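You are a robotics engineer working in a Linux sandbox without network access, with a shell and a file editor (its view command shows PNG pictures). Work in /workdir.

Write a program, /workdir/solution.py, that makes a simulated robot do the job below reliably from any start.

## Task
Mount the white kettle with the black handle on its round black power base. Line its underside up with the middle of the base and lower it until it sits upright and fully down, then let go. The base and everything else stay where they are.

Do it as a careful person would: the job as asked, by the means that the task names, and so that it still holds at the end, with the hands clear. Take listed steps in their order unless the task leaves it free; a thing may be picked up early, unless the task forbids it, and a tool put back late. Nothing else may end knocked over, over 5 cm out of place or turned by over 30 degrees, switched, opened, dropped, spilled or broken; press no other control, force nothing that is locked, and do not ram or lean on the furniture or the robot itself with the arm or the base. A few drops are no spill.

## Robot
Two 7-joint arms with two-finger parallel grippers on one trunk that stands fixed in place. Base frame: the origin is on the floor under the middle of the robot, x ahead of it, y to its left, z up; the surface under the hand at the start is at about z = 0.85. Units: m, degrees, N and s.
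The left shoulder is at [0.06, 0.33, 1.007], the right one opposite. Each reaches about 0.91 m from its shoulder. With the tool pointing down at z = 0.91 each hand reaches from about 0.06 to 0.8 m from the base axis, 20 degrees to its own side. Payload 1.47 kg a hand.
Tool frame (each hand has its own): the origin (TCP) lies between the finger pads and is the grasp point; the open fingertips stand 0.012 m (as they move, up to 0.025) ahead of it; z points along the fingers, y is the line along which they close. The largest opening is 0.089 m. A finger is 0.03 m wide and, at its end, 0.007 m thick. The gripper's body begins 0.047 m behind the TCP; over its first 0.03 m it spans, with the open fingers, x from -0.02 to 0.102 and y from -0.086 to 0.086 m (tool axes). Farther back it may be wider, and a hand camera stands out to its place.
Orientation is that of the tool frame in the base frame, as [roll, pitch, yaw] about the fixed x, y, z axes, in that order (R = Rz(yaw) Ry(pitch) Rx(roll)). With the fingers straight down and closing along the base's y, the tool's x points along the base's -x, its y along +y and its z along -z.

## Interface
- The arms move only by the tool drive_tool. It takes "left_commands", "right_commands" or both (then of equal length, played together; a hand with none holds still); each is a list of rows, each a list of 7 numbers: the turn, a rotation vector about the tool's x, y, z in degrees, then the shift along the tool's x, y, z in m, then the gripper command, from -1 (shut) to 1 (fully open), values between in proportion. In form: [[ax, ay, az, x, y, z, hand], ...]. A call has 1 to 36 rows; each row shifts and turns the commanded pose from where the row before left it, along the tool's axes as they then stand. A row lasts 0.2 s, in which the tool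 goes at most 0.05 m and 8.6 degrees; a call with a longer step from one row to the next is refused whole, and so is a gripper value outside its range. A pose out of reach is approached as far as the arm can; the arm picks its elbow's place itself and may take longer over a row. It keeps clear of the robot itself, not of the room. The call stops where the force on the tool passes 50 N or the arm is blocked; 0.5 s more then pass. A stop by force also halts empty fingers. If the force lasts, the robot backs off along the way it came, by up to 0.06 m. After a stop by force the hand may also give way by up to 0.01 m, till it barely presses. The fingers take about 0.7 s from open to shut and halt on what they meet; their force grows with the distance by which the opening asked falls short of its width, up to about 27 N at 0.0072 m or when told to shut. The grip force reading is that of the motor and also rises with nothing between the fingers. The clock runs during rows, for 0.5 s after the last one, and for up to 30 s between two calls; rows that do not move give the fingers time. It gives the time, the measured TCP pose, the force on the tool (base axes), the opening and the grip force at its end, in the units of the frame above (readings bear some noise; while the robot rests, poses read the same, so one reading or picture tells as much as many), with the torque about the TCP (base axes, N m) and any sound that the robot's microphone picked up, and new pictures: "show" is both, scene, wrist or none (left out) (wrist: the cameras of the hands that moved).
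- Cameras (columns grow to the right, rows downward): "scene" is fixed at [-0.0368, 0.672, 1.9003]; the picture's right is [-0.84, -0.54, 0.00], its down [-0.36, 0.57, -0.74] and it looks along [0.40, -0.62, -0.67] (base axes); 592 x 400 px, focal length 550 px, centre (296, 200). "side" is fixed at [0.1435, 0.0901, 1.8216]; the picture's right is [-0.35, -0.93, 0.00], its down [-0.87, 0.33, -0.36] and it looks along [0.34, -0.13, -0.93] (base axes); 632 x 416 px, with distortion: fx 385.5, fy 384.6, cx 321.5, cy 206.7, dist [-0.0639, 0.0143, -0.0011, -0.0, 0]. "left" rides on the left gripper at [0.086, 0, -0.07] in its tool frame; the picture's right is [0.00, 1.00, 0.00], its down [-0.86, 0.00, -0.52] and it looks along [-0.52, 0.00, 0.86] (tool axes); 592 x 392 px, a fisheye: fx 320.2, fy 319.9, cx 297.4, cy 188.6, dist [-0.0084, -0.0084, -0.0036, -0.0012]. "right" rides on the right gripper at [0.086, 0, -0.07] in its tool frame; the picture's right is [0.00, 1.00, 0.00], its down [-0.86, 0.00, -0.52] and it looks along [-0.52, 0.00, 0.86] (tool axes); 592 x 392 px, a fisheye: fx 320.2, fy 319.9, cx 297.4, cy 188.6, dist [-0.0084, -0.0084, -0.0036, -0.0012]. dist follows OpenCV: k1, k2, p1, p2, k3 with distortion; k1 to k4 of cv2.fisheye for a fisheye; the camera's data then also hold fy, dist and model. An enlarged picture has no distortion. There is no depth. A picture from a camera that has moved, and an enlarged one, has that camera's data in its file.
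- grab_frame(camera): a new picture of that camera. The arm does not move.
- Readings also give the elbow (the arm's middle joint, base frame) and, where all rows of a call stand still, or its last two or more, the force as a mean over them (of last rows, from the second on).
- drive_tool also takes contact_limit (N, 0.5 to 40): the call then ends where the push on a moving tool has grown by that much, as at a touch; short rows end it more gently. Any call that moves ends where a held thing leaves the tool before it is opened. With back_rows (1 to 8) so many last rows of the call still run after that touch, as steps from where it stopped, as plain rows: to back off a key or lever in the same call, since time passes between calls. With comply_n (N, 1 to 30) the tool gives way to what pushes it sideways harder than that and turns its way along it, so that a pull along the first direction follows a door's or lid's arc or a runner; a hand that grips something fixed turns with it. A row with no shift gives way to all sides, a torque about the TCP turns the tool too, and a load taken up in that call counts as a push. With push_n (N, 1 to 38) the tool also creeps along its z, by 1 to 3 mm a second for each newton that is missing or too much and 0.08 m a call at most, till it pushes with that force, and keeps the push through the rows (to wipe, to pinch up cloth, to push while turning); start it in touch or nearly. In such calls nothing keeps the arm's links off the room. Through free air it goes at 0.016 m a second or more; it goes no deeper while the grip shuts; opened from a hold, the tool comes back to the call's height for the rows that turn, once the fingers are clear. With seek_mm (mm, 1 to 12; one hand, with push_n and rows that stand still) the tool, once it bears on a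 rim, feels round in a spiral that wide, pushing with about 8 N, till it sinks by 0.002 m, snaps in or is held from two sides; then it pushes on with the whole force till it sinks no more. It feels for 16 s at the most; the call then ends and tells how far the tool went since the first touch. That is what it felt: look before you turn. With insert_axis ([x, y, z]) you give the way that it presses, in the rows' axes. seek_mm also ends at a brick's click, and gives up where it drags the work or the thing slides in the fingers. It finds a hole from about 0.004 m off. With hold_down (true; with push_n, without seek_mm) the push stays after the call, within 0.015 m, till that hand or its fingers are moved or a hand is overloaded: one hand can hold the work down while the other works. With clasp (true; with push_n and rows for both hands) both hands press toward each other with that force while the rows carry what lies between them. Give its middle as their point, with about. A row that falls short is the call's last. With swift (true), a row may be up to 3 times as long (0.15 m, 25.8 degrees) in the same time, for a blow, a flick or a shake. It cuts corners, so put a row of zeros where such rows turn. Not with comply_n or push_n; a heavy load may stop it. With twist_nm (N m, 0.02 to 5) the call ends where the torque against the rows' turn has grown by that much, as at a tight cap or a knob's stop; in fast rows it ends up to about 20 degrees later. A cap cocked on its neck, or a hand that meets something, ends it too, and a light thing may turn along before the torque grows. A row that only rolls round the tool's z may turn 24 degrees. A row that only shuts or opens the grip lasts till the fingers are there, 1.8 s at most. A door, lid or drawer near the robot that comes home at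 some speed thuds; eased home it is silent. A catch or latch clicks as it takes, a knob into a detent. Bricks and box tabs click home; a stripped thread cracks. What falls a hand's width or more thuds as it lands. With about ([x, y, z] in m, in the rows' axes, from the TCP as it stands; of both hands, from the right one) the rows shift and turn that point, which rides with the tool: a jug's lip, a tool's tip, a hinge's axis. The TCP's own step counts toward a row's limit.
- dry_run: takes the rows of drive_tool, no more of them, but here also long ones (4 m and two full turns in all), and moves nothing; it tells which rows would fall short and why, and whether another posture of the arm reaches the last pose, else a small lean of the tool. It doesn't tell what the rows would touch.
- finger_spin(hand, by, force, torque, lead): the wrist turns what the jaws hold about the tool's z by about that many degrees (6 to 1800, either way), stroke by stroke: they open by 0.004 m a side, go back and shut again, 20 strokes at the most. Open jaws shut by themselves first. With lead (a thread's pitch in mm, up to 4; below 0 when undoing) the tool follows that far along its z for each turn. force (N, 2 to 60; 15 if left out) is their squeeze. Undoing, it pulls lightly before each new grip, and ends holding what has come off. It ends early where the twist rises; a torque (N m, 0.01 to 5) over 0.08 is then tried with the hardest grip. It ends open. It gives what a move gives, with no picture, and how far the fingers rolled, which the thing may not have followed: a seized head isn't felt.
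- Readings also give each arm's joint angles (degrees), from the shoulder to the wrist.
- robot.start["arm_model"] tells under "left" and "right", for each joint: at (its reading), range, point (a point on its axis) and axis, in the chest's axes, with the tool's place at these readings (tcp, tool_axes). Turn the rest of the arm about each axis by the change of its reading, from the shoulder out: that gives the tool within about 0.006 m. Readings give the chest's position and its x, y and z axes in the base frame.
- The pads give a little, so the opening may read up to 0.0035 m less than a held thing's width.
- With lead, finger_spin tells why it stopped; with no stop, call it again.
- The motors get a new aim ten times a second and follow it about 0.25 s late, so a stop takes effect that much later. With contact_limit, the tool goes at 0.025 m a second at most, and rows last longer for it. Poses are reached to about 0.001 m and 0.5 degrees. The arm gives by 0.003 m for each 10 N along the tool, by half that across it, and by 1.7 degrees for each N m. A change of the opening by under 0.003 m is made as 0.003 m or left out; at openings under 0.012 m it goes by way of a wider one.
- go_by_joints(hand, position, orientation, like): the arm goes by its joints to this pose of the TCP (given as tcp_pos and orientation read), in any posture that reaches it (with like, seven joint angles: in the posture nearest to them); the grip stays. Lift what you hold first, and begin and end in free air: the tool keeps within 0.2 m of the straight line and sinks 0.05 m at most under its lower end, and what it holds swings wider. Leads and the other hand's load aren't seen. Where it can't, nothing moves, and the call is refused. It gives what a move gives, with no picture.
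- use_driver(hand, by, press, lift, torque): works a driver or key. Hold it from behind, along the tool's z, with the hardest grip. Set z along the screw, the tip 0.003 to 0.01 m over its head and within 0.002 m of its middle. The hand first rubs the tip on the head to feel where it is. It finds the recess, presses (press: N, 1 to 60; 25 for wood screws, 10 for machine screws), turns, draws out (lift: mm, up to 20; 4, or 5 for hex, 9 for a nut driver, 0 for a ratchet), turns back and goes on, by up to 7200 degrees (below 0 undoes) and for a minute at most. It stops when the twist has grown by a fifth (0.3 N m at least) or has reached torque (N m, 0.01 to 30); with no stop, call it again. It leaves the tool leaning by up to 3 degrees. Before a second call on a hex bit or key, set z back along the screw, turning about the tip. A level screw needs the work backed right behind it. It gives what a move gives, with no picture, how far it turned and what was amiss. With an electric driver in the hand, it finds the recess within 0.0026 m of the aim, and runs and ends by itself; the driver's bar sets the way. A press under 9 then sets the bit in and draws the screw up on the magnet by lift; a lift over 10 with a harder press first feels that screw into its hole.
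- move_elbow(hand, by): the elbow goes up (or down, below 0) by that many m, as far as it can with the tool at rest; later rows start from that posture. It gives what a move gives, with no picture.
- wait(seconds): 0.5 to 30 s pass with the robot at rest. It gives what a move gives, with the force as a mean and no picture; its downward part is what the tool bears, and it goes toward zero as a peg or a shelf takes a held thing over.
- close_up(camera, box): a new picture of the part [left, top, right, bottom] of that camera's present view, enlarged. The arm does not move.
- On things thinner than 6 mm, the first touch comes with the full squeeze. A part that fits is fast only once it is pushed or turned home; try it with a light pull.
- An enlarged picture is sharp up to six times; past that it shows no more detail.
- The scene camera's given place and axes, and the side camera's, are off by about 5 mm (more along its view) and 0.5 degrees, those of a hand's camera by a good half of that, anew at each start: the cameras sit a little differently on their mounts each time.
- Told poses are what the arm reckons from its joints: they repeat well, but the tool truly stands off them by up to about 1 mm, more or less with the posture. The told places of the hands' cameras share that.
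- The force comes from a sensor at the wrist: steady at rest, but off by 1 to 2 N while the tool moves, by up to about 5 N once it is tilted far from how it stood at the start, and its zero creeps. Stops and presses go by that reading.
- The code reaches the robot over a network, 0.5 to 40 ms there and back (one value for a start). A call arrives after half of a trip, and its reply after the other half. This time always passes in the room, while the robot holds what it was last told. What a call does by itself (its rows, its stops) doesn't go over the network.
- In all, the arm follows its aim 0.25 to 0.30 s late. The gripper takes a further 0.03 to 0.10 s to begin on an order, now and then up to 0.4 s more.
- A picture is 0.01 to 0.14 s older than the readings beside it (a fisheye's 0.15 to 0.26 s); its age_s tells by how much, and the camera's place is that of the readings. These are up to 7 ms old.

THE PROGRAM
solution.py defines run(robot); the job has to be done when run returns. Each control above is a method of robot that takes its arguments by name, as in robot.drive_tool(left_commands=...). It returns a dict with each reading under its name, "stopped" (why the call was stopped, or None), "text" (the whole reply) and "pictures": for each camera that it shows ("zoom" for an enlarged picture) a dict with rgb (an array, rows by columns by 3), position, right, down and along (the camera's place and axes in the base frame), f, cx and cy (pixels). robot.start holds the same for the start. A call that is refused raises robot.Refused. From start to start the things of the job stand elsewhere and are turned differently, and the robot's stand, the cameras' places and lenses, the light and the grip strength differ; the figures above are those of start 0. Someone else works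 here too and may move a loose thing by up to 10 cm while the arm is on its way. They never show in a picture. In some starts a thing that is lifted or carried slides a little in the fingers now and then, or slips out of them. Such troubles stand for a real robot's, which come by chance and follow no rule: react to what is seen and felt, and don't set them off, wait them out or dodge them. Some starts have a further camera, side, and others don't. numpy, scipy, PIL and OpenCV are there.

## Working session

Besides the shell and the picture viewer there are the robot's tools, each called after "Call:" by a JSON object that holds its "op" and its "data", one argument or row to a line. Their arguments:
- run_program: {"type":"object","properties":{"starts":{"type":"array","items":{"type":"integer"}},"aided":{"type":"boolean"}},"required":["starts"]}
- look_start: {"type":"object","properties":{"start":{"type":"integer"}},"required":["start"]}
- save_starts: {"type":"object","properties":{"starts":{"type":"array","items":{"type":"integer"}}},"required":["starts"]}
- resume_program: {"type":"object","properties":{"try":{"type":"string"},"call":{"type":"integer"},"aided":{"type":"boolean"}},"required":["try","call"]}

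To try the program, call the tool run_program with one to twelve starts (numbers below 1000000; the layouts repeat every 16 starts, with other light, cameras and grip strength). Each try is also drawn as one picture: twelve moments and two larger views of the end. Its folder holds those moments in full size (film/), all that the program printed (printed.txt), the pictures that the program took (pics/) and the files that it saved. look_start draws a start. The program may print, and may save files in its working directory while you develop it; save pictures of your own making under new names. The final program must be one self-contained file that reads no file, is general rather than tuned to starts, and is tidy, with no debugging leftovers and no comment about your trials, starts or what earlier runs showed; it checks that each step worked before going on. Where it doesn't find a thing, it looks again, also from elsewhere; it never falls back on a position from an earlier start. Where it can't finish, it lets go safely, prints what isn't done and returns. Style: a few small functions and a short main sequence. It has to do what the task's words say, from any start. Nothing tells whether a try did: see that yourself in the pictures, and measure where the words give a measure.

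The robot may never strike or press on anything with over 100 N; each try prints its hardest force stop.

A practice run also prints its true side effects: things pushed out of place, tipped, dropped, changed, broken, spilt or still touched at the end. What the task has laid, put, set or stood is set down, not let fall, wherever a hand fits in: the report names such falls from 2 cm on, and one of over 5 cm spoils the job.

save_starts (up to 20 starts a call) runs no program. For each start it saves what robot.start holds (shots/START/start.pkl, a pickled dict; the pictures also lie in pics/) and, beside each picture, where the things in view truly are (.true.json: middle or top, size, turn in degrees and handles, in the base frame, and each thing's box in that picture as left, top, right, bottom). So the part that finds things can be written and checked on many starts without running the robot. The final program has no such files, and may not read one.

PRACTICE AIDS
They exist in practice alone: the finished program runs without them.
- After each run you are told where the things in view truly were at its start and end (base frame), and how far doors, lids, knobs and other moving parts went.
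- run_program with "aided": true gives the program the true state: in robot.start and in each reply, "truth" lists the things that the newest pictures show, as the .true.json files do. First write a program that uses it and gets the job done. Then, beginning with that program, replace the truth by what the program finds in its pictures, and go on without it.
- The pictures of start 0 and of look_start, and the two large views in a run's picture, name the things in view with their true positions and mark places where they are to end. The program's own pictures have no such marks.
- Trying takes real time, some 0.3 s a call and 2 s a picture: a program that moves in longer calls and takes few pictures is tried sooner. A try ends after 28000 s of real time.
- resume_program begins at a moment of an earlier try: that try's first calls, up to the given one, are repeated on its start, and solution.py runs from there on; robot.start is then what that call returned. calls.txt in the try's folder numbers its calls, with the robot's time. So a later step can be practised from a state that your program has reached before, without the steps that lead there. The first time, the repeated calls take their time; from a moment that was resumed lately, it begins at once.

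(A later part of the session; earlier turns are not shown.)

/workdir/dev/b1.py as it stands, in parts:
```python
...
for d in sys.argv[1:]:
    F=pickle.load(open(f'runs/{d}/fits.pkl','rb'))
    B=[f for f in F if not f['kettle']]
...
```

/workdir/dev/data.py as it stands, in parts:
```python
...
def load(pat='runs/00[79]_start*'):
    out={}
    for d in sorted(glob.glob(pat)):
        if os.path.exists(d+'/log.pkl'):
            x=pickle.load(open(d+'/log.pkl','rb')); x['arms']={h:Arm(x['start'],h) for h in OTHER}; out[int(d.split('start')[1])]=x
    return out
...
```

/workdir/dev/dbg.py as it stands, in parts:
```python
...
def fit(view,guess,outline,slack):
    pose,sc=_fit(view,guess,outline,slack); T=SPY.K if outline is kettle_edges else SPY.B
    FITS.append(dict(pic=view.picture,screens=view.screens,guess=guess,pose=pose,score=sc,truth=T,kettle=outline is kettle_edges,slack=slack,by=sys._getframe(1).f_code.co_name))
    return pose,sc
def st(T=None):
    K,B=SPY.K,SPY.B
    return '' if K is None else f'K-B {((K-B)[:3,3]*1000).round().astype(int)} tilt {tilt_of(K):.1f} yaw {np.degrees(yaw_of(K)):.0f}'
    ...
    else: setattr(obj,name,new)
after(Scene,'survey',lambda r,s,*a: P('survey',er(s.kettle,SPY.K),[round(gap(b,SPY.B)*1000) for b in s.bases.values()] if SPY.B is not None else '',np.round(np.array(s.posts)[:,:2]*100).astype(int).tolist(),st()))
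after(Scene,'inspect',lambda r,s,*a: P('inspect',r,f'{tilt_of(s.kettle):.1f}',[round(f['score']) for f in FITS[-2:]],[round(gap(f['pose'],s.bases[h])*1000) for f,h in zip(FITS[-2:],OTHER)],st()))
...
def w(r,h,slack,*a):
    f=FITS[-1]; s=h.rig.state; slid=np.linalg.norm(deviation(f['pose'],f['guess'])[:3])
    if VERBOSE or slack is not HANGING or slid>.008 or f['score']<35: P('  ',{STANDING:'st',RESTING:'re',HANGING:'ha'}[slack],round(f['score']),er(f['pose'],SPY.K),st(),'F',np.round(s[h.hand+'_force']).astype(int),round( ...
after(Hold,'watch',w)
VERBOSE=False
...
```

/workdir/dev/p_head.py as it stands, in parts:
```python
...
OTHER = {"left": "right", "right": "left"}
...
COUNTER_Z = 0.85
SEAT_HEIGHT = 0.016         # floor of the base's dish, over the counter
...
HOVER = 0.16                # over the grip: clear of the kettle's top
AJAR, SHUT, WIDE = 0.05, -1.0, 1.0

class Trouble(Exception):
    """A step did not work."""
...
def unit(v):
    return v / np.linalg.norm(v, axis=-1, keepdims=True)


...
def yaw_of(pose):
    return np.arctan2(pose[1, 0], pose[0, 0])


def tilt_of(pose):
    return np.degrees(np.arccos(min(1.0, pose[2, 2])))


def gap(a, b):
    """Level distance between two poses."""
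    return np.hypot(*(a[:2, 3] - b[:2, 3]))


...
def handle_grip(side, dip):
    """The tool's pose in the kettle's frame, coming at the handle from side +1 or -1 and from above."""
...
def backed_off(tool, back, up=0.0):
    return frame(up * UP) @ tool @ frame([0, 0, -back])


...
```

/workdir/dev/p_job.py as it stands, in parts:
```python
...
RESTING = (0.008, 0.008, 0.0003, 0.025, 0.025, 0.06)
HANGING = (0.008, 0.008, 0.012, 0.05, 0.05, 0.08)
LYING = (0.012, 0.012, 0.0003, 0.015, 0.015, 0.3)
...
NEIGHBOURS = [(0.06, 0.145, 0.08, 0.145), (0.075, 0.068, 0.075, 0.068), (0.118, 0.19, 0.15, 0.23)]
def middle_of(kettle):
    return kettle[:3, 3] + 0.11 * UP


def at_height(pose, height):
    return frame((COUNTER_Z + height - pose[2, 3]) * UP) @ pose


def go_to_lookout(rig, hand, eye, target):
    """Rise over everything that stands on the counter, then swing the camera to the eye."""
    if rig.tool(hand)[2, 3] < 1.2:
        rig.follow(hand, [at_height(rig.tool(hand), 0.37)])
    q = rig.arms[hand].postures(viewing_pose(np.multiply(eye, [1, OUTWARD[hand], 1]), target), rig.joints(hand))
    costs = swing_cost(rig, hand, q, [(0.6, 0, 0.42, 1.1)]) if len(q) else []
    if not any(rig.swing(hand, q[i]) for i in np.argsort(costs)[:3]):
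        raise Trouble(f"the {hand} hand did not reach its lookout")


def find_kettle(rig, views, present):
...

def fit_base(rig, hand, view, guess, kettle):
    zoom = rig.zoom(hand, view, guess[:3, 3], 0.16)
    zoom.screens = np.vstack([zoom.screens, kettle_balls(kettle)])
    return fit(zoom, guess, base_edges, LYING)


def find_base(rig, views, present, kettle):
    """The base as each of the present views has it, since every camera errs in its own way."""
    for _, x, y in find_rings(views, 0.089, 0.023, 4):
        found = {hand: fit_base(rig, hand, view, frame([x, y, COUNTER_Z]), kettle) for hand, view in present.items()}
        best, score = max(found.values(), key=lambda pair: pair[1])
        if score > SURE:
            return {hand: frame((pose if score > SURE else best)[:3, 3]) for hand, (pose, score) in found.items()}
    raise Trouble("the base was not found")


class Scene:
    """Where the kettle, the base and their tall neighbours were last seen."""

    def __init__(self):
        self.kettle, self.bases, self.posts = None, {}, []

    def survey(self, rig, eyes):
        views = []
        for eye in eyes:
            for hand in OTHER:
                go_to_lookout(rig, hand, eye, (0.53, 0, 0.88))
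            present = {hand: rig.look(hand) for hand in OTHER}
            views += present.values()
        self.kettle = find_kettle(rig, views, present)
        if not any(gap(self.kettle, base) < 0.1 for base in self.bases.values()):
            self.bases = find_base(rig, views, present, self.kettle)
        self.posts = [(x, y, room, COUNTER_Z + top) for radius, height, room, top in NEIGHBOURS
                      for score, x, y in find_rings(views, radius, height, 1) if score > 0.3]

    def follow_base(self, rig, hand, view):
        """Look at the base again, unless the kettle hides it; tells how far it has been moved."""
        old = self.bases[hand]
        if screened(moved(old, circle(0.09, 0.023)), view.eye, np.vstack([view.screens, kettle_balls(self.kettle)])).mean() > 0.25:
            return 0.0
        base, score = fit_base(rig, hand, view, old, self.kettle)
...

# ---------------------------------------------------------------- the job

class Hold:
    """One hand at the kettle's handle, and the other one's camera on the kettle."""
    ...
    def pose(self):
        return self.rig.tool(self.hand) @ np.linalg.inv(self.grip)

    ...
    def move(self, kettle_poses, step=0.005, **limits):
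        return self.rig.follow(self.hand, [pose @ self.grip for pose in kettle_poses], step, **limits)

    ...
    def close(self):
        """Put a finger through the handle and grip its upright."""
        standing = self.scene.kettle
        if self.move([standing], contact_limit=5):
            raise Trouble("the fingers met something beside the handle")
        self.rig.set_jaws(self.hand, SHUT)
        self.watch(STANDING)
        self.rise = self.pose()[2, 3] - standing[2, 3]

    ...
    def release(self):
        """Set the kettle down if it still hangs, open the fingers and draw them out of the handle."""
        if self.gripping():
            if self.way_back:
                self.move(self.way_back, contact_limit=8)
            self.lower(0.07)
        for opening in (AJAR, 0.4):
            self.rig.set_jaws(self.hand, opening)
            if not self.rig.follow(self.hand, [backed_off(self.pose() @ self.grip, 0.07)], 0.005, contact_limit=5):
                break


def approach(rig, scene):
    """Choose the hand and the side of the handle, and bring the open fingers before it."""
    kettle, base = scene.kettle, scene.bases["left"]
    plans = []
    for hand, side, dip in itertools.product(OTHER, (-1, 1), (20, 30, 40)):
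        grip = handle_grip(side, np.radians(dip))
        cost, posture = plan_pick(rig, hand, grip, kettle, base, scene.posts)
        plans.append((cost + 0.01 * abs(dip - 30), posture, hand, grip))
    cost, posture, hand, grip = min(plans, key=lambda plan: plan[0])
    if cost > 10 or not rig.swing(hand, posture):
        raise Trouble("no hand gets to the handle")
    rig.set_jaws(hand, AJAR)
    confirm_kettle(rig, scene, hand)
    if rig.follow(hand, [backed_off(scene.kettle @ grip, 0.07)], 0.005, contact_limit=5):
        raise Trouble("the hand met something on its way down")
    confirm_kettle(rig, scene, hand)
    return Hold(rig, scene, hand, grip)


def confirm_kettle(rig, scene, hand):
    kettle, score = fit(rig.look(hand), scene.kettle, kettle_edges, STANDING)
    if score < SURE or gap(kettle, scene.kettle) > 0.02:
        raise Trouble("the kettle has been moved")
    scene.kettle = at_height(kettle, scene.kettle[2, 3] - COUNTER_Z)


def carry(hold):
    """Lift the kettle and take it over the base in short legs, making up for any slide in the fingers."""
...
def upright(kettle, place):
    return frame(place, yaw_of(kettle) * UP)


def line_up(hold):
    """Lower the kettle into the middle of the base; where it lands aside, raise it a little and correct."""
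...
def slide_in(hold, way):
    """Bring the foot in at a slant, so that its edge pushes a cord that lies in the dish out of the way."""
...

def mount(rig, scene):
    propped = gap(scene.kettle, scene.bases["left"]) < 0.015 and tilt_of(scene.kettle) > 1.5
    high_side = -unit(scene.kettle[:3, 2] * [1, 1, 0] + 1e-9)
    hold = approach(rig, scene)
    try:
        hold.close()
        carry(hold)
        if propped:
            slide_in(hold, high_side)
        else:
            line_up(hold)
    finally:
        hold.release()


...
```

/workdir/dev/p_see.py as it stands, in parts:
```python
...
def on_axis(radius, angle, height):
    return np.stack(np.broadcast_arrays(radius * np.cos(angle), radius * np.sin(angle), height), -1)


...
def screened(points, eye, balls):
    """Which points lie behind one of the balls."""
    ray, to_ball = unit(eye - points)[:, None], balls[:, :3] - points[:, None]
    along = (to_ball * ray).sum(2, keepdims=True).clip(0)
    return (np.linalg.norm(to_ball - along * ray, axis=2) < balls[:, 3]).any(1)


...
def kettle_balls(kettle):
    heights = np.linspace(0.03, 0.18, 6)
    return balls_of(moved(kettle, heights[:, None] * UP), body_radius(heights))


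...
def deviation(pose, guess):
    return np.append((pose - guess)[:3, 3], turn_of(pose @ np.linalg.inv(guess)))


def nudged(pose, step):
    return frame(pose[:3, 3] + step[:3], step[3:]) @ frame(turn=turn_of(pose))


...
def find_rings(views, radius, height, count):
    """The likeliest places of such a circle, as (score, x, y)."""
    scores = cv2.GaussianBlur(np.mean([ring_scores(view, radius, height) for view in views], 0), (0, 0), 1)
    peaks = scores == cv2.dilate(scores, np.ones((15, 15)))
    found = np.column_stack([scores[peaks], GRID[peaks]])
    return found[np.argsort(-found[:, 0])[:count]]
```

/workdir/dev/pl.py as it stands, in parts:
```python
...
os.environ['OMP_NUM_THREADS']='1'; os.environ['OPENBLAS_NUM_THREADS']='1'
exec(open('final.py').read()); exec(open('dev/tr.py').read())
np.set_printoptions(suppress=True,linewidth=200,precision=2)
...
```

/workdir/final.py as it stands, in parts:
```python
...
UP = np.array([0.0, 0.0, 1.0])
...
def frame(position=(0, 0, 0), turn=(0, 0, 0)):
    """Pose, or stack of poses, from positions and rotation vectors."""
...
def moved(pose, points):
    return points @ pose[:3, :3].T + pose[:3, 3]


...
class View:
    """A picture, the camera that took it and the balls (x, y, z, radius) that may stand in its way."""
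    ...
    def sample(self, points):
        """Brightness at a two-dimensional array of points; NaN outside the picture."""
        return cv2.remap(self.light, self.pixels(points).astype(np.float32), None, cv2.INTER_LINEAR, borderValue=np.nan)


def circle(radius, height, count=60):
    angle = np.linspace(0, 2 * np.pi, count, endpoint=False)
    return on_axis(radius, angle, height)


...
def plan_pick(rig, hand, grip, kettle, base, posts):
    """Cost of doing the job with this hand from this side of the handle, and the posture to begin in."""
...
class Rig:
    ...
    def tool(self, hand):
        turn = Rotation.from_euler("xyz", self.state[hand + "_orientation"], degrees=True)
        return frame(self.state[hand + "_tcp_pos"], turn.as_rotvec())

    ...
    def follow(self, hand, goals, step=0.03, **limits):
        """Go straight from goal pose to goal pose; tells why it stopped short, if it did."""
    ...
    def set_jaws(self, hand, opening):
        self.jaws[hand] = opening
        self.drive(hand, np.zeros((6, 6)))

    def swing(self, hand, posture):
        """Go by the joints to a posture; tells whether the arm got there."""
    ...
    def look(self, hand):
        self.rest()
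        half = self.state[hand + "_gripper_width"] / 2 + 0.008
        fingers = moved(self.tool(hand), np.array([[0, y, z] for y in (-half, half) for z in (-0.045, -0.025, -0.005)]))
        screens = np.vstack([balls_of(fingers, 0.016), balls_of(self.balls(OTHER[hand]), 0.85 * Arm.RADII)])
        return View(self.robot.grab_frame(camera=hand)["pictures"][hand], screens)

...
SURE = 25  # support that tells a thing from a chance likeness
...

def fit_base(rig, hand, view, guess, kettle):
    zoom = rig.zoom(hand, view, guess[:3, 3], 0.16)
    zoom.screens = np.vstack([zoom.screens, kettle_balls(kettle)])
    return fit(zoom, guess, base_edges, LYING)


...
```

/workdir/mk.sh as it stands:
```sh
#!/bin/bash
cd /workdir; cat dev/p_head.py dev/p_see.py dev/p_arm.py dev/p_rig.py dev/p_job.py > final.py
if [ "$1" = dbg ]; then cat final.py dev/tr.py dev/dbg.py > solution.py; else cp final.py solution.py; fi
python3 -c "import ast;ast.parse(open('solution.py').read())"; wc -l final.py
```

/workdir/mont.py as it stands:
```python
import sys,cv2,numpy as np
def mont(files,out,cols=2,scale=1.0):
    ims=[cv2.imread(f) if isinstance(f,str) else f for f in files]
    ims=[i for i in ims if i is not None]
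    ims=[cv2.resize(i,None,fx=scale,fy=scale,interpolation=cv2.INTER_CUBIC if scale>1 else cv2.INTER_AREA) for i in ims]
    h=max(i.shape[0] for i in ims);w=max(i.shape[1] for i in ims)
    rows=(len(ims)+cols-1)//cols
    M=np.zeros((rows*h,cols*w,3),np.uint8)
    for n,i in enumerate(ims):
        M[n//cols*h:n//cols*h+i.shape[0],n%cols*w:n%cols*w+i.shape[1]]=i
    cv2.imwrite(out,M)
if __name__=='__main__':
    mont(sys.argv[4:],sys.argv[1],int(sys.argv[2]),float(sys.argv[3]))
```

Call:
{"op": "run_program", "data": {
  "starts": [32,33,34,35,36,37,42,43,44,46,47,52],
  "aided": true
}}

```text
start 32: the program ran to its end; ended at 25 s after 18 calls; force stops 0; side effects: none; picture: runs/021_start32/film.png
truly, at the start (base frame, m): kettle middle [0.343, -0.019, 0.948], turned 58.0 degrees; kettle base top [0.808, 0.049, 0.867], turned -166.0 degrees; kettle lid middle [0.327, -0.043, 1.049], turned to -0.0 degrees (shut 0.0, open 82.0); measuring jug middle [0.548, -0.215, 0.922], turned -90.0 degrees; kettle switch middle [0.437, -0.05, 0.872], turned to -0.0 degrees (shut 0.0, open 14.0); rice bowl middle [0.565, 0.265, 0.884], turned -90.0 degrees; saucer middle [0.615, 0.117, 0.86], turned -90.0 degrees
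truly, at the end (base frame, m): kettle middle [0.343, -0.019, 0.948], turned 58.0 degrees; kettle base top [0.808, 0.049, 0.867], turned -166.0 degrees
truly, parts that move: kettle lid turns from 0 (shut) to 82 (open) degrees: -0 at the start, -0 to -0 on the way, -0 at the end; kettle switch turns from 0 (shut) to 14 (open) degrees: -0 at the start, -0 to -0 on the way, -0 at the end
survey e[ 1 -7  0] 0.5 -0 [5, 9] [[55, -20], [57, 26], [77, -38]] K-B [-482  -95    0] tilt 0.0 yaw 58

start 33: the program ran to its end; ended at 27 s after 18 calls; force stops 0; side effects: none; picture: runs/021_start33/film.png
truly, at the start (base frame, m): kettle middle [0.3, 0.052, 0.948], turned -94.0 degrees; kettle base top [0.74, 0.028, 0.867], turned -90.0 degrees; kettle lid middle [0.302, 0.079, 1.049], turned to -0.0 degrees (shut 0.0, open 82.0); measuring jug middle [0.548, -0.165, 0.922], turned -90.0 degrees; kettle switch middle [0.202, 0.034, 0.872], turned to -0.0 degrees (shut 0.0, open 14.0); rice bowl middle [0.565, 0.315, 0.884], turned -90.0 degrees; saucer middle [0.615, 0.167, 0.86], turned -90.0 degrees; electric pot heat dial middle [0.643, -0.33, 0.902], turned to 210.0 degrees (shut 210.0, open 0.0)
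truly, at the end (base frame, m): kettle middle [0.3, 0.052, 0.948], turned -94.0 degrees; kettle base top [0.74, 0.028, 0.867], turned -90.0 degrees; kettle lid middle [0.302, 0.079, 1.049], turned to -0.0 degrees (shut 0.0, open 82.0)
truly, parts that move: kettle lid turns from 0 (shut) to 82 (open) degrees: -0 at the start, -0 to -0 on the way, -0 at the end; kettle switch turns from 0 (shut) to 14 (open) degrees: -0 at the start, -0 to -0 on the way, -0 at the end; electric pot heat dial turns from 210 (shut) to 0 (open) degrees: 210 at the start, 210 to 210 on the way, 210 at the end
survey e[-1 -2  0] 0.7 0 [5, 7] [[55, -15], [56, 31], [77, -33]] K-B [-438   55    0] tilt 0.0 yaw -94

start 34: the program ran to its end; ended at 28 s after 18 calls; force stops 0; side effects: none; picture: runs/021_start34/film.png
truly, at the start (base frame, m): kettle middle [0.42, 0.103, 0.948], turned -88.0 degrees; kettle base top [0.74, 0.028, 0.867], turned -90.0 degrees; kettle lid middle [0.42, 0.131, 1.049], turned to -0.0 degrees (shut 0.0, open 82.0); kettle switch middle [0.325, 0.076, 0.872], turned to -0.0 degrees (shut 0.0, open 14.0); measuring jug middle [0.548, -0.165, 0.922], turned -90.0 degrees; rice bowl middle [0.565, 0.315, 0.884], turned -90.0 degrees; saucer middle [0.615, 0.167, 0.86], turned -90.0 degrees; electric pot heat dial middle [0.643, -0.33, 0.902], turned to 210.0 degrees (shut 210.0, open 0.0); kitchen scale tare button middle [0.725, 0.221, 0.869], slid to -0.0 (shut 0.0, open 0.002); kettle base middle [0.74, 0.028, 0.861], turned -90.0 degrees
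truly, at the end (base frame, m): kettle middle [0.42, 0.103, 0.948], turned -88.0 degrees; kettle base top [0.74, 0.028, 0.867], turned -90.0 degrees; kettle lid middle [0.42, 0.131, 1.049], turned to -0.0 degrees (shut 0.0, open 82.0)
truly, parts that move: kettle lid turns from 0 (shut) to 82 (open) degrees: -0 at the start, -0 to -0 on the way, -0 at the end; kettle switch turns from 0 (shut) to 14 (open) degrees: -0 at the start, -0 to -0 on the way, -0 at the end; electric pot heat dial turns from 210 (shut) to 0 (open) degrees: 210 at the start, 210 to 210 on the way, 210 at the end; kitchen scale tare button slides from 0 (shut) to 2 (open) mm: -0 at the start, -0 to -0 on the way, -0 at the end
survey e[ 0 -2  0] 0.3 -0 [5, 5] [[55, -15], [56, 31], [77, -33]] K-B [-321  106    0] tilt 0.0 yaw -88

start 35: the program ran to its end; ended at 27 s after 18 calls; force stops 0; side effects: none; picture: runs/021_start35/film.png
truly, at the start (base frame, m): kettle middle [0.324, -0.01, 0.948], turned -101.0 degrees; kettle base top [0.815, -0.024, 0.869], turned -126.0 degrees; kettle lid middle [0.33, 0.017, 1.049], turned to -0.0 degrees (shut 0.0, open 82.0); measuring jug middle [0.548, -0.215, 0.922], turned -90.0 degrees; kettle switch middle [0.225, -0.015, 0.872], turned to -0.0 degrees (shut 0.0, open 14.0); rice bowl middle [0.565, 0.265, 0.884], turned -90.0 degrees; saucer middle [0.615, 0.117, 0.86], turned -90.0 degrees; kitchen scale tare button middle [0.725, 0.171, 0.869], slid to -0.0 (shut 0.0, open 0.002)
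truly, at the end (base frame, m): kettle middle [0.324, -0.01, 0.948], turned -101.0 degrees; kettle base top [0.815, -0.024, 0.869], turned -126.0 degrees; kettle lid middle [0.33, 0.017, 1.049], turned to -0.0 degrees (shut 0.0, open 82.0)
truly, parts that move: kettle lid turns from 0 (shut) to 82 (open) degrees: -0 at the start, -0 to -0 on the way, -0 at the end; kettle switch turns from 0 (shut) to 14 (open) degrees: -0 at the start, -0 to -0 on the way, -0 at the end; kitchen scale tare button slides from 0 (shut) to 2 (open) mm: -0 at the start, -0 to -0 on the way, -0 at the end
survey e[-1 -3  0] 0.7 0 [5, 1] [[55, -20], [57, 27], [78, -38]] K-B [-485   45    0] tilt 0.0 yaw -101

start 36: the program ran to its end; ended at 25 s after 18 calls; force stops 0; side effects: none; picture: runs/021_start36/film.png
truly, at the start (base frame, m): kettle middle [0.325, 0.141, 0.948], turned -171.0 degrees; kettle base top [0.833, 0.059, 0.867], turned 48.0 degrees; kettle lid middle [0.353, 0.145, 1.049], turned to -0.0 degrees (shut 0.0, open 82.0); kettle switch middle [0.286, 0.233, 0.872], turned to -0.0 degrees (shut 0.0, open 14.0); measuring jug middle [0.548, -0.115, 0.922], turned -90.0 degrees; rice bowl middle [0.565, 0.365, 0.884], turned -90.0 degrees; saucer middle [0.615, 0.217, 0.86], turned -90.0 degrees
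truly, at the end (base frame, m): kettle middle [0.325, 0.141, 0.948], turned -171.0 degrees; kettle base top [0.833, 0.059, 0.867], turned 48.0 degrees; kettle lid middle [0.353, 0.145, 1.049], turned to -0.0 degrees (shut 0.0, open 82.0)
truly, parts that move: kettle lid turns from 0 (shut) to 82 (open) degrees: -0 at the start, -0 to -0 on the way, -0 at the end; kettle switch turns from 0 (shut) to 14 (open) degrees: -0 at the start, -0 to -0 on the way, -0 at the end
survey e[2 4 0] 0.2 -0 [3, 3] [[55, -10], [57, 37], [78, -28]] K-B [-477   87    0] tilt 0.0 yaw -171

start 37: the program ran to its end; ended at 26 s after 18 calls; force stops 0; side effects: none; picture: runs/021_start37/film.png
truly, at the start (base frame, m): kettle middle [0.335, 0.144, 0.948], turned 7.0 degrees; kettle base top [0.74, 0.078, 0.867], turned -90.0 degrees; kettle lid middle [0.307, 0.141, 1.049], turned to -0.0 degrees (shut 0.0, open 82.0); measuring jug middle [0.548, -0.115, 0.922], turned -90.0 degrees; rice bowl middle [0.565, 0.365, 0.884], turned -90.0 degrees; kettle switch middle [0.371, 0.051, 0.872], turned to -0.0 degrees (shut 0.0, open 14.0); saucer middle [0.615, 0.217, 0.86], turned -90.0 degrees; electric pot heat dial middle [0.643, -0.28, 0.902], turned to 210.0 degrees (shut 210.0, open 0.0); kitchen scale tare button middle [0.725, 0.271, 0.869], slid to -0.0 (shut 0.0, open 0.002); teaspoon middle [0.535, 0.605, 0.857], turned -68.0 degrees; electric pot lid middle [0.773, -0.28, 1.065], turned -90.0 degrees
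truly, at the end (base frame, m): kettle middle [0.335, 0.144, 0.948], turned 7.0 degrees; kettle base top [0.74, 0.078, 0.867], turned -90.0 degrees; kettle lid middle [0.307, 0.141, 1.049], turned to -0.0 degrees (shut 0.0, open 82.0)
truly, parts that move: kettle lid turns from 0 (shut) to 82 (open) degrees: -0 at the start, -0 to -0 on the way, -0 at the end; kettle switch turns from 0 (shut) to 14 (open) degrees: -0 at the start, -0 to -0 on the way, -0 at the end; electric pot heat dial turns from 210 (shut) to 0 (open) degrees: 210 at the start, 210 to 210 on the way, 210 at the end; kitchen scale tare button slides from 0 (shut) to 2 (open) mm: -0 at the start, -0 to -0 on the way, -0 at the end
survey e[ 3 -7  0] 0.8 -0 [1, 5] [[55, -10], [57, 36], [78, -28]] K-B [-436   62    0] tilt 0.0 yaw 7

start 42: the program ran to its end; ended at 26 s after 18 calls; force stops 0; side effects: none; picture: runs/021_start42/film.png
truly, at the start (base frame, m): kettle middle [0.323, 0.092, 0.948], turned 60.0 degrees; kettle base top [0.82, 0.011, 0.868], turned -151.0 degrees; kettle lid middle [0.308, 0.068, 1.049], turned to -0.0 degrees (shut 0.0, open 82.0); measuring jug middle [0.548, -0.215, 0.922], turned -90.0 degrees; kettle switch middle [0.418, 0.065, 0.872], turned to -0.0 degrees (shut 0.0, open 14.0); rice bowl middle [0.565, 0.265, 0.884], turned -90.0 degrees; saucer middle [0.615, 0.117, 0.86], turned -90.0 degrees; electric pot heat dial middle [0.643, -0.38, 0.902], turned to 210.0 degrees (shut 210.0, open 0.0)
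truly, at the end (base frame, m): kettle middle [0.323, 0.092, 0.948], turned 60.0 degrees; kettle base top [0.82, 0.011, 0.868], turned -151.0 degrees; kettle lid middle [0.308, 0.068, 1.049], turned to -0.0 degrees (shut 0.0, open 82.0)
truly, parts that move: kettle lid turns from 0 (shut) to 82 (open) degrees: -0 at the start, -0 to -0 on the way, -0 at the end; kettle switch turns from 0 (shut) to 14 (open) degrees: -0 at the start, -0 to -0 on the way, -0 at the end; electric pot heat dial turns from 210 (shut) to 0 (open) degrees: 210 at the start, 210 to 210 on the way, 210 at the end
survey e[4 2 0] 0.1 -0 [1, 2] [[55, -20], [57, 26], [78, -38]] K-B [-513   54    0] tilt 0.0 yaw 60

start 43: the program ran to its end; ended at 27 s after 18 calls; force stops 0; side effects: none; picture: runs/021_start43/film.png
truly, at the start (base frame, m): kettle middle [0.408, 0.135, 0.948], turned -54.0 degrees; kettle base top [0.9, 0.081, 0.867], turned -164.0 degrees; kettle lid middle [0.392, 0.158, 1.049], turned to -0.0 degrees (shut 0.0, open 82.0); kettle switch middle [0.344, 0.058, 0.872], turned to -0.0 degrees (shut 0.0, open 14.0); electric pot heat dial middle [0.693, -0.28, 0.902], turned to 210.0 degrees (shut 210.0, open 0.0); measuring jug middle [0.598, -0.115, 0.922], turned -90.0 degrees; rice bowl middle [0.615, 0.365, 0.884], turned -90.0 degrees; saucer middle [0.665, 0.217, 0.86], turned -90.0 degrees; electric pot lid middle [0.823, -0.28, 1.065], turned -90.0 degrees; electric pot middle [0.823, -0.28, 0.945], turned -90.0 degrees
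truly, at the end (base frame, m): kettle middle [0.408, 0.135, 0.948], turned -54.0 degrees; kettle base top [0.9, 0.081, 0.867], turned -164.0 degrees; kettle lid middle [0.392, 0.158, 1.049], turned to -0.0 degrees (shut 0.0, open 82.0)
truly, parts that move: kettle lid turns from 0 (shut) to 82 (open) degrees: -0 at the start, -0 to -0 on the way, -0 at the end; kettle switch turns from 0 (shut) to 14 (open) degrees: -0 at the start, -0 to -0 on the way, -0 at the end; electric pot heat dial turns from 210 (shut) to 0 (open) degrees: 210 at the start, 210 to 210 on the way, 210 at the end
survey e[ 3 -6  0] 0.5 -0 [4, 17] [[60, -10], [62, 37], [82, -28]] K-B [-510   79    0] tilt 0.0 yaw -54

start 44: the program ran to its end; ended at 32 s after 18 calls; force stops 0; side effects: none; picture: runs/021_start44/film.png
truly, at the start (base frame, m): kettle middle [0.319, 0.116, 0.948], turned -84.0 degrees; kettle base top [0.81, 0.02, 0.867], turned -154.0 degrees; kettle lid middle [0.317, 0.144, 1.049], turned to -0.0 degrees (shut 0.0, open 82.0); rice bowl middle [0.515, 0.315, 0.884], turned -90.0 degrees; electric pot heat dial middle [0.593, -0.33, 0.902], turned to 210.0 degrees (shut 210.0, open 0.0); measuring jug middle [0.498, -0.165, 0.922], turned -90.0 degrees; electric pot lid middle [0.723, -0.33, 1.065], turned -90.0 degrees; saucer middle [0.565, 0.167, 0.86], turned -90.0 degrees; electric pot middle [0.723, -0.33, 0.945], turned -90.0 degrees; kitchen scale tare button middle [0.675, 0.221, 0.869], slid to -0.0 (shut 0.0, open 0.002); kettle switch middle [0.226, 0.082, 0.872], turned to 0.0 degrees (shut 0.0, open 14.0); ramekin middle [0.648, 0.475, 0.901], turned -90.0 degrees; teaspoon middle [0.485, 0.555, 0.857], turned -68.0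 degrees; kitchen scale middle [0.765, 0.27, 0.859], turned -94.0 degrees
truly, at the end (base frame, m): kettle middle [0.319, 0.116, 0.948], turned -84.0 degrees; kettle base top [0.81, 0.02, 0.867], turned -154.0 degrees; kettle lid middle [0.317, 0.144, 1.049], turned to -0.0 degrees (shut 0.0, open 82.0); electric pot lid middle [0.723, -0.33, 1.065], turned -90.0 degrees
truly, parts that move: kettle lid turns from 0 (shut) to 82 (open) degrees: -0 at the start, -0 to -0 on the way, -0 at the end; electric pot heat dial turns from 210 (shut) to 0 (open) degrees: 210 at the start, 210 to 210 on the way, 210 at the end; kitchen scale tare button slides from 0 (shut) to 2 (open) mm: -0 at the start, -0 to -0 on the way, -0 at the end; kettle switch turns from 0 (shut) to 14 (open) degrees: 0 at the start, 0 to 0 on the way, 0 at the end
survey e[ 3 -2  0] 0.6 0 [1, 8] [[50, -15], [51, 31], [73, -34]] K-B [-494  127    0] tilt 0.0 yaw -84

start 46: the program ran to its end; ended at 26 s after 18 calls; force stops 0; side effects: none; picture: runs/021_start46/film.png
truly, at the start (base frame, m): kettle middle [0.33, 0.005, 0.948], turned -18.0 degrees; kettle base top [0.859, -0.003, 0.867], turned -158.0 degrees; kettle lid middle [0.303, 0.014, 1.049], turned to -0.0 degrees (shut 0.0, open 82.0); kettle switch middle [0.323, -0.094, 0.872], turned to -0.0 degrees (shut 0.0, open 14.0); measuring jug middle [0.548, -0.165, 0.922], turned -90.0 degrees; electric pot heat dial middle [0.643, -0.33, 0.902], turned to 210.0 degrees (shut 210.0, open 0.0); rice bowl middle [0.565, 0.315, 0.884], turned -90.0 degrees; saucer middle [0.615, 0.167, 0.86], turned -90.0 degrees
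truly, at the end (base frame, m): kettle middle [0.33, 0.005, 0.948], turned -18.0 degrees; kettle base top [0.859, -0.003, 0.867], turned -158.0 degrees
truly, parts that move: kettle lid turns from 0 (shut) to 82 (open) degrees: -0 at the start, -0 to -0 on the way, -0 at the end; kettle switch turns from 0 (shut) to 14 (open) degrees: -0 at the start, -0 to -0 on the way, -0 at the end; electric pot heat dial turns from 210 (shut) to 0 (open) degrees: 210 at the start, 210 to 210 on the way, 210 at the end
survey e[ 1 -3  0] 0.6 0 [6, 2] [[55, -15], [57, 31], [78, -34]] K-B [-559   18    0] tilt 0.0 yaw -18

start 47: the program ran to its end; ended at 25 s after 18 calls; force stops 0; side effects: none; picture: runs/021_start47/film.png
truly, at the start (base frame, m): kettle middle [0.447, 0.084, 0.948], turned 0.0 degrees; kettle base top [0.844, 0.04, 0.867], turned -1.0 degrees; kettle lid middle [0.419, 0.085, 1.049], turned to -0.0 degrees (shut 0.0, open 82.0); kettle switch middle [0.472, -0.012, 0.872], turned to -0.0 degrees (shut 0.0, open 14.0); measuring jug middle [0.598, -0.165, 0.922], turned -90.0 degrees; rice bowl middle [0.615, 0.315, 0.884], turned -90.0 degrees
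truly, at the end (base frame, m): kettle middle [0.447, 0.084, 0.948], turned 0.0 degrees; kettle base top [0.844, 0.04, 0.867], turned -1.0 degrees; kettle lid middle [0.419, 0.085, 1.049], turned to -0.0 degrees (shut 0.0, open 82.0)
truly, parts that move: kettle lid turns from 0 (shut) to 82 (open) degrees: -0 at the start, -0 to -0 on the way, -0 at the end; kettle switch turns from 0 (shut) to 14 (open) degrees: -0 at the start, -0 to -0 on the way, -0 at the end
survey e[-1  4  0] 0.2 0 [4, 8] [[60, -15], [61, 32], [83, -33]] K-B [-428   44    0] tilt 0.0 yaw 0

start 52: the program ran to its end; ended at 27 s after 18 calls; force stops 0; side effects: none; picture: runs/021_start52/film.png
truly, at the start (base frame, m): kettle middle [0.325, 0.141, 0.948], turned -171.0 degrees; kettle base top [0.833, 0.059, 0.867], turned 48.0 degrees; kettle lid middle [0.353, 0.145, 1.049], turned to -0.0 degrees (shut 0.0, open 82.0); measuring jug middle [0.548, -0.115, 0.922], turned -90.0 degrees; kettle switch middle [0.286, 0.233, 0.872], turned to -0.0 degrees (shut 0.0, open 14.0); electric pot heat dial middle [0.643, -0.28, 0.902], turned to 210.0 degrees (shut 210.0, open 0.0); rice bowl middle [0.565, 0.365, 0.884], turned -90.0 degrees; saucer middle [0.615, 0.217, 0.86], turned -90.0 degrees; electric pot lid middle [0.773, -0.28, 1.065], turned -90.0 degrees
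truly, at the end (base frame, m): kettle middle [0.325, 0.141, 0.948], turned -171.0 degrees; kettle base top [0.833, 0.059, 0.867], turned 48.0 degrees; kettle lid middle [0.353, 0.145, 1.049], turned to -0.0 degrees (shut 0.0, open 82.0)
truly, parts that move: kettle lid turns from 0 (shut) to 82 (open) degrees: -0 at the start, -0 to -0 on the way, -0 at the end; kettle switch turns from 0 (shut) to 14 (open) degrees: -0 at the start, -0 to -0 on the way, -0 at the end; electric pot heat dial turns from 210 (shut) to 0 (open) degrees: 210 at the start, 210 to 210 on the way, 210 at the end
survey e[2 1 0] 0.3 -0 [3, 8] [[55, -10], [57, 37], [77, -28]] K-B [-477   87    0] tilt 0.0 yaw -171
```

```bash
cd /workdir && cat > dev/c1.py <<'E'
import sys,pickle,glob
sys.path.append('.')
from mont import mont
exec(open('final.py').read())
np.set_printoptions(suppress=True,linewidth=200,precision=2)
def data():
    out={}
    for d in sorted(glob.glob('runs/0*_start*')):
        if int(d[5:8])<16 or int(d[5:8]) in(19,20): continue
        try: F=pickle.load(open(d+'/fits.pkl','rb'))
        except Exception: continue
        B=[f for f in F if not f['kettle'] and f['by']=='fit_base'][:2]
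        if len(B)==2 and max(f['score'] for f in B)>SURE: out[d[5:]]=B
    return out
if __name__=='__main__':
    ims=[]
    g=np.stack(np.meshgrid(np.arange(.11,-.11,-.001),np.arange(.11,-.11,-.001),indexing='ij'),-1)
    for n,B in data().items():
        for f in B:
            v=View(f['pic'],f['screens']); L=v.sample(moved(f['pose'],np.dstack([g,np.full(g.shape[:2],.019)])))
            im=cv2.cvtColor(np.nan_to_num(L/np.nanpercentile(L[60:160,60:160],90)*170).clip(0,255).astype(np.uint8),cv2.COLOR_GRAY2BGR)
            cv2.circle(im,(110,110),74,(0,120,0)); cv2.putText(im,n[9:]+' %d'%f['score'],(2,12),0,.45,(0,255,255)); ims.append(im)
    mont(ims,'v/a.png',8,.9)
E
python3 dev/c1.py
```

```text
(no output)
```

View /workdir/v/a.png

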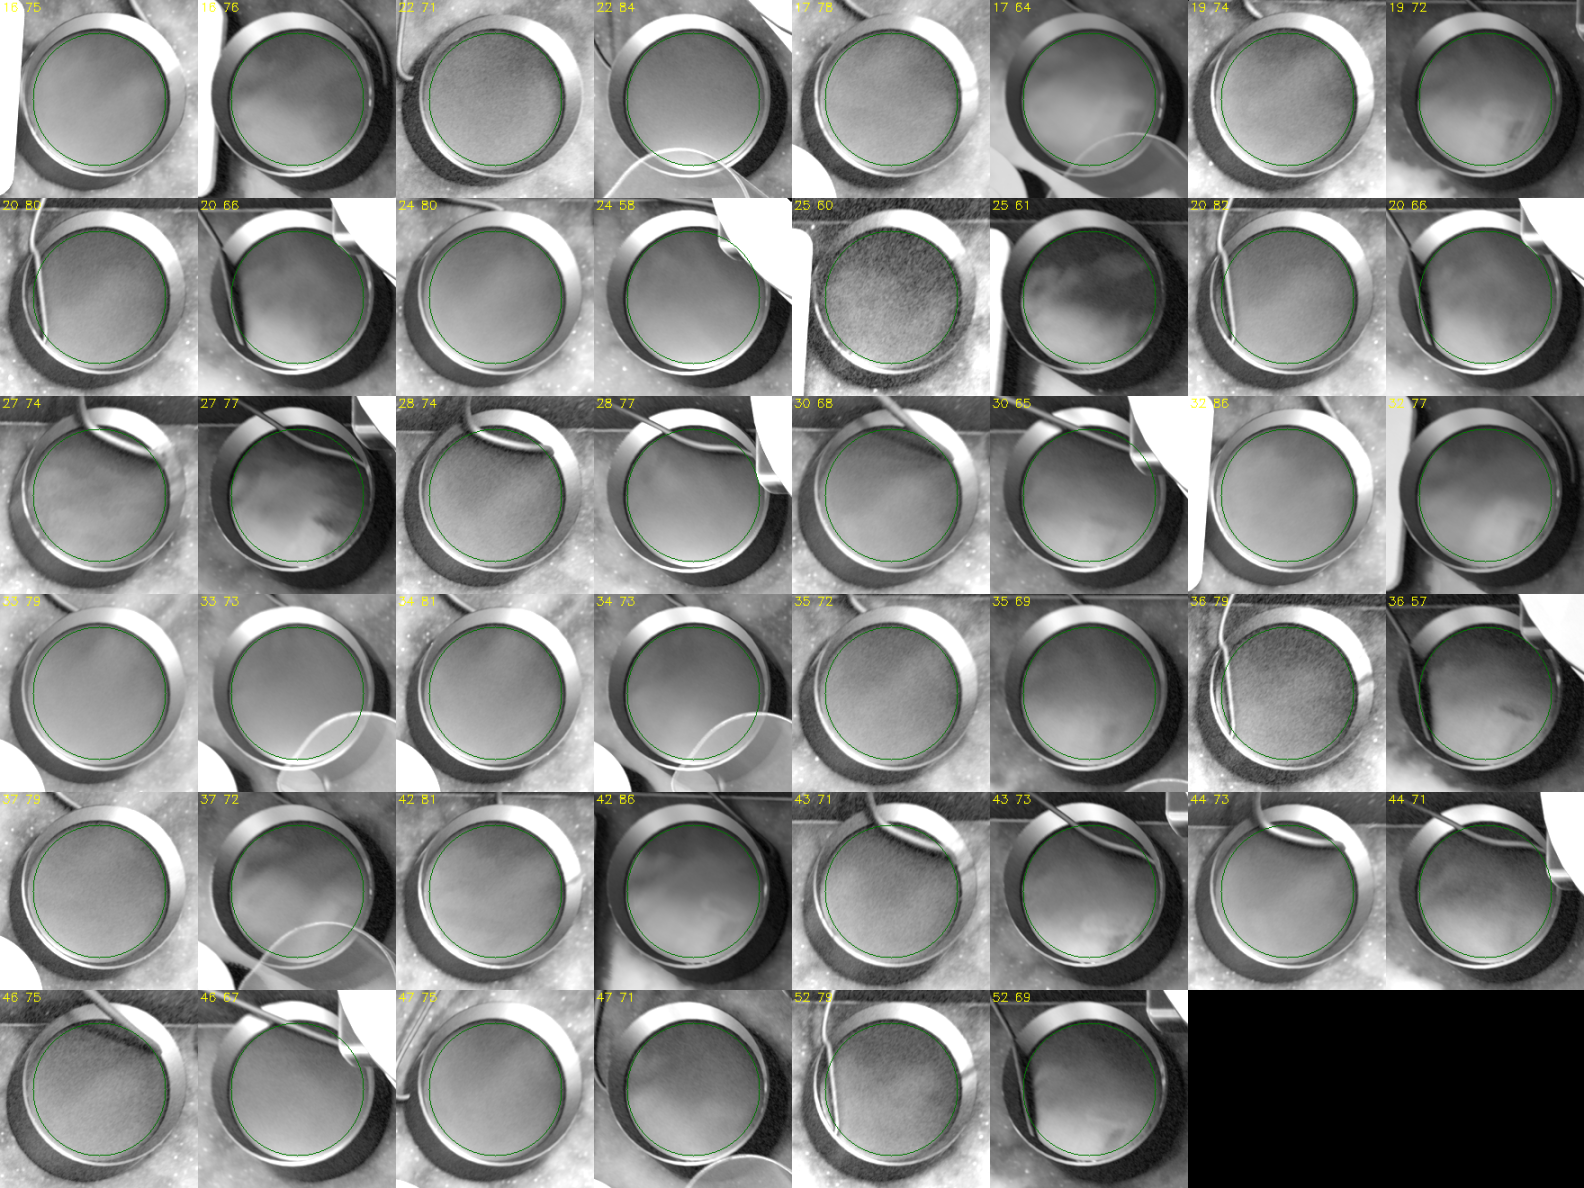

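```bash
cd /workdir && cat > dev/c2.py <<'E'
exec(open('dev/c1.py').read().split("if __name__")[0])
BEARINGS = np.radians(np.arange(0, 360, 5))
def chord_scores(view, base, R=.076, D=.073, w=.0015):
    out=[]
    d = np.arange(0.03, D, 0.001)[:, None]
    chords = np.stack(np.broadcast_arrays(d, np.sqrt(R**2-d**2).clip(max=.04)*np.linspace(-1, 1, 40), 0.019), -1)
    for b in BEARINGS:
        inner, outer = (view.sample(moved(base @ frame(turn=b * UP) @ frame([s, 0, 0]), chords)) for s in (-2*w, 0))
        out.append(np.abs(np.median(np.log(outer+.02) - np.log(inner+.02), 1)).max())
    return np.nan_to_num(out)
for n,B in data().items():
    row=[]
    for kw in (dict(),dict(R=.074,D=.071),dict(w=.002)):
        S=[chord_scores(View(f['pic'],f['screens']),f['pose'],**kw) for f in B]
        m=np.minimum(*S); g=np.sqrt(S[0]*S[1]); row.append(f'{m.max():.3f} {g.max():.3f} {(g.argmax()*5+180)%360-180:4d} |')
    print(n,'CORD' if int(n[9:])%16 in(4,11,12,14) else '    ',*row)
E
python3 dev/c2.py
```

```text
016_start16      0.062 0.077  -65 | 0.048 0.048  -20 | 0.078 0.087   30 |
016_start22      0.098 0.115  -35 | 0.079 0.086  -25 | 0.119 0.134  -35 |
017_start17      0.078 0.106  -90 | 0.063 0.070  -95 | 0.093 0.125  -95 |
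017_start19      0.091 0.103 -105 | 0.071 0.074  -35 | 0.114 0.128 -105 |
017_start20 CORD 0.777 0.865  100 | 0.661 0.732  100 | 0.961 1.036  100 |
017_start24      0.095 0.322  -45 | 0.048 0.111  -40 | 0.106 0.352  -45 |
017_start25      0.144 0.159   40 | 0.111 0.116  -15 | 0.142 0.175   65 |
018_start20 CORD 0.841 0.927  100 | 0.688 0.755   95 | 1.003 1.088  100 |
018_start27 CORD 0.790 0.800  -25 | 0.790 0.800  -25 | 0.944 0.970  -25 |
018_start28 CORD 0.687 0.738  -10 | 0.687 0.738  -10 | 0.851 0.918  -10 |
018_start30 CORD 0.214 0.403  -20 | 0.187 0.403  -20 | 0.281 0.495  -20 |
021_start32      0.073 0.085   55 | 0.056 0.061 -105 | 0.077 0.102   55 |
021_start33      0.082 0.088  -50 | 0.053 0.054  -55 | 0.088 0.097  -60 |
021_start34      0.079 0.094 -140 | 0.059 0.068  -30 | 0.089 0.118 -135 |
021_start35      0.087 0.096  -70 | 0.066 0.070  -60 | 0.093 0.112  -70 |
021_start36 CORD 0.797 0.810   95 | 0.736 0.775   95 | 0.859 0.894   95 |
021_start37      0.078 0.089  -75 | 0.071 0.075  -40 | 0.104 0.111  -50 |
021_start42      0.083 0.113  -75 | 0.070 0.075  -60 | 0.107 0.136  -75 |
021_start43 CORD 0.686 0.749  -20 | 0.686 0.749  -20 | 0.906 0.962  -20 |
021_start44 CORD 0.694 0.723  -15 | 0.694 0.723  -15 | 0.847 0.885  -15 |
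021_start46 CORD 0.345 0.530  -20 | 0.345 0.530  -20 | 0.405 0.629  -20 |
021_start47      0.110 0.132  -65 | 0.080 0.088  -55 | 0.120 0.159  -65 |
021_start52 CORD 0.731 0.752   95 | 0.710 0.728   95 | 0.755 0.851   95 |
```

```bash
cd /workdir && python3 - <<'E'
s=open('dev/p_head.py').read()
s=s.replace("AJAR, SHUT, WIDE = 0.05, -1.0, 1.0","SHUT, LOOSE, AJAR, WIDE = -1.0, -0.15, 0.05, 1.0")
open('dev/p_head.py','w').write(s)

s=open('dev/p_see.py').read()
s+='''

BEARINGS = np.radians(np.arange(0, 360, 5))


def cord_scores(view, base):
    """The contrast of the clearest straight line across the base's dish, on each of the sides in BEARINGS."""
    out = np.arange(0.03, 0.071, 0.001)[:, None]
    along = np.sqrt(0.074 ** 2 - out ** 2).clip(max=0.04) * np.linspace(-1, 1, 40)
    inner, outer = (np.stack(np.broadcast_arrays(x, along, 0.019), -1) for x in (out - 0.004, out))
    scores = []
    for side in base @ frame(turn=BEARINGS[:, None] * UP):
        contrast = (view.sample(moved(side, outer)) + 0.02) / (view.sample(moved(side, inner)) + 0.02)
        scores.append(np.abs(np.log(np.median(contrast, 1))).max())
    return np.nan_to_num(scores)
'''
open('dev/p_see.py','w').write(s)

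s=open('dev/p_job.py').read()
a=s.index('def fit_base'); b=s.index('# ---------------------------------------------------------------- the job')
s=s[:a]+'''def fit_base(rig, hand, view, guess, kettle):
    """The base's pose, its support and the cord scores of its dish."""
    zoom = rig.zoom(hand, view, guess[:3, 3], 0.16)
    zoom.screens = np.vstack([zoom.screens, kettle_balls(kettle)])
    base, score = fit(zoom, guess, base_edges, LYING)
    return frame(base[:3, 3]), score, cord_scores(zoom, base @ frame(turn=-yaw_of(base) * UP))


class Scene:
    """Where the kettle, the base and their tall neighbours were last seen."""

    def __init__(self):
        self.kettle, self.posts = None, []
        self.bases = {}   # as each hand's camera has it, since every camera errs in its own way
        self.cord = None  # the side of the dish on which the base's cord lies, if it lies there

    def survey(self, rig, eyes):
        views = []
        for eye in eyes:
            for hand in OTHER:
                go_to_lookout(rig, hand, eye, (0.53, 0, 0.88))
            present = {hand: rig.look(hand) for hand in OTHER}
            views += present.values()
        self.kettle = find_kettle(rig, views, present)
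        hidden = any(gap(self.kettle, base) < 0.1 for base in self.bases.values())
        if not self.find_base(rig, views, present) and not hidden:
            raise Trouble("the base was not found")
        self.posts = [(x, y, room, COUNTER_Z + top) for radius, height, room, top in NEIGHBOURS
                      for score, x, y in find_rings(views, radius, height, 1) if score > 0.3]

    def find_base(self, rig, views, present):
        """Search the counter for the base; tells whether it is in sight."""
        for _, x, y in find_rings(views, 0.089, 0.023, 4):
            guess = frame([x, y, COUNTER_Z])
            if gap(guess, self.kettle) < 0.04:
                continue
            fits = {hand: fit_base(rig, hand, view, guess, self.kettle) for hand, view in present.items()}
            fits = {hand: found for hand, found in fits.items() if found[1] > SURE}
            if fits:
                self.bases = {hand: (fits.get(hand) or fits[OTHER[hand]])[0] for hand in OTHER}
                cords = np.prod([found[2] for found in fits.values()], 0) ** (1 / len(fits))
                self.cord = on_axis(1, BEARINGS[cords.argmax()], 0) if cords.max() > 0.28 else None
                return True
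        return False

    def follow_base(self, rig, hand, view):
        """Look at the base again, unless the kettle hides it; tells how far it has been moved."""
        old, screens = self.bases[hand], np.vstack([view.screens, kettle_balls(self.kettle)])
        if screened(moved(old, circle(0.09, 0.023)), view.eye, screens).mean() > 0.25:
            return 0.0
        base, score, _ = fit_base(rig, hand, view, old, self.kettle)
        if score > SURE:
            self.bases = {name: pose + base - old for name, pose in self.bases.items()}
        elif not self.find_base(rig, [view], {hand: view}):
            raise Trouble("the base is not where it was")
        return gap(self.bases[hand], old)

    def inspect(self, rig, eye):
        """Look at the mounted kettle from both sides; tells what is still wrong, if anything."""
        seen = {}
        for hand in OTHER:
            go_to_lookout(rig, hand, eye, middle_of(self.kettle))
        for hand in OTHER:
            zoom = rig.zoom(hand, rig.look(hand), middle_of(self.kettle), 0.19)
            seen[hand], score = fit(zoom, at_height(self.kettle, SEAT_HEIGHT + 0.001), kettle_edges, RESTING)
            if score < SURE:
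                raise Trouble("the kettle is not where it was set down")
        self.kettle = nudged(seen["left"], deviation(seen["right"], seen["left"]) / 2)
        if gap(self.kettle, sum(self.bases.values()) / 2) > 0.012:
            return "the kettle is not in the middle of the base"
        if tilt_of(self.kettle) > 1.4:
            self.cord = -unit(self.kettle[:3, 2] * [1, 1, 0])
            return "the kettle does not sit level"
        return None


'''+s[b:]

s=s.replace('''        rig.follow(hand, [at_height(rig.tool(hand), 0.37)])
''','''        rig.follow(hand, [at_height(rig.tool(hand), 0.37)])
''')
s=s.replace('''        """Put a finger through the handle and grip its upright."""
        standing = self.scene.kettle
        if self.move([standing], contact_limit=5):
            raise Trouble("the fingers met something beside the handle")
        self.rig.set_jaws''','''        """Grip the handle's upright."""
        standing = self.scene.kettle
        self.rig.set_jaws''')
s=s.replace('''        for opening in (AJAR, 0.4):
            self.rig.set_jaws(self.hand, opening)
            if not self.rig.follow(self.hand, [backed_off(self.pose() @ self.grip, 0.07)], 0.005, contact_limit=5):
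                break
''','''        clear = backed_off(self.rig.tool(self.hand), 0.07)
        for opening in (LOOSE, LOOSE, AJAR, AJAR):
            self.rig.set_jaws(self.hand, opening)
            if not self.rig.follow(self.hand, [clear], 0.005, contact_limit=8):
                return
        raise Trouble("the fingers are caught in the handle")
''')
a=s.index('def approach'); b=s.index('def confirm_kettle')
s=s[:a]+'''def approach(rig, scene):
    """Choose the hand and the side of the handle, and put one of the open fingers through the loop."""
    plans = []
    for hand, side, dip in itertools.product(OTHER, (-1, 1), (30, 38, 45)):
        grip = handle_grip(side, np.radians(dip))
        cost, posture = plan_pick(rig, hand, grip, scene.kettle, scene.bases[hand], scene.posts)
        plans.append((cost + 0.01 * dip, posture, hand, grip))
    cost, posture, hand, grip = min(plans, key=lambda plan: plan[0])
    if cost > 10 or not rig.swing(hand, posture):
        raise Trouble("no hand gets to the handle")
    rig.set_jaws(hand, AJAR)
    for back in (0.07, 0):
        confirm_kettle(rig, scene, hand)
        before = rig.tool(hand)
        if rig.follow(hand, [backed_off(scene.kettle @ grip, back)], 0.005, contact_limit=5):
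            rig.follow(hand, [before], 0.01)
            raise Trouble("the hand met something on its way to the handle")
    return Hold(rig, scene, hand, grip)


'''+s[b:]
a=s.index('def mount'); b=s.index('def run')
s=s[:a]+'''def mount(rig, scene):
    hold = approach(rig, scene)
    try:
        hold.close()
        carry(hold)
        if scene.cord is None:
            line_up(hold)
        else:
            slide_in(hold, scene.cord)
    finally:
        hold.release()


'''+s[b:]
open('dev/p_job.py','w').write(s)

s=open('dev/dbg.py').read()
s=s.replace("np.round(np.array(s.posts)[:,:2]*100).astype(int).tolist(),st()","len(s.posts),'cord',None if s.cord is None else round(np.degrees(np.arctan2(s.cord[1],s.cord[0])))")
s=s.replace("    if VERBOSE or slack is not HANGING or slid>.008 or f['score']<35:","    by=sys._getframe(2).f_code.co_name; short=sys._getframe(2).f_locals.get('short',0) if by=='slide_in' else 0\n    if VERBOSE or (slack is RESTING and short==0) or slid>(.008 if slack is HANGING else .012) or f['score']<40:")
open('dev/dbg.py','w').write(s)
E
./mk.sh dbg
```

```text
815 final.py
```

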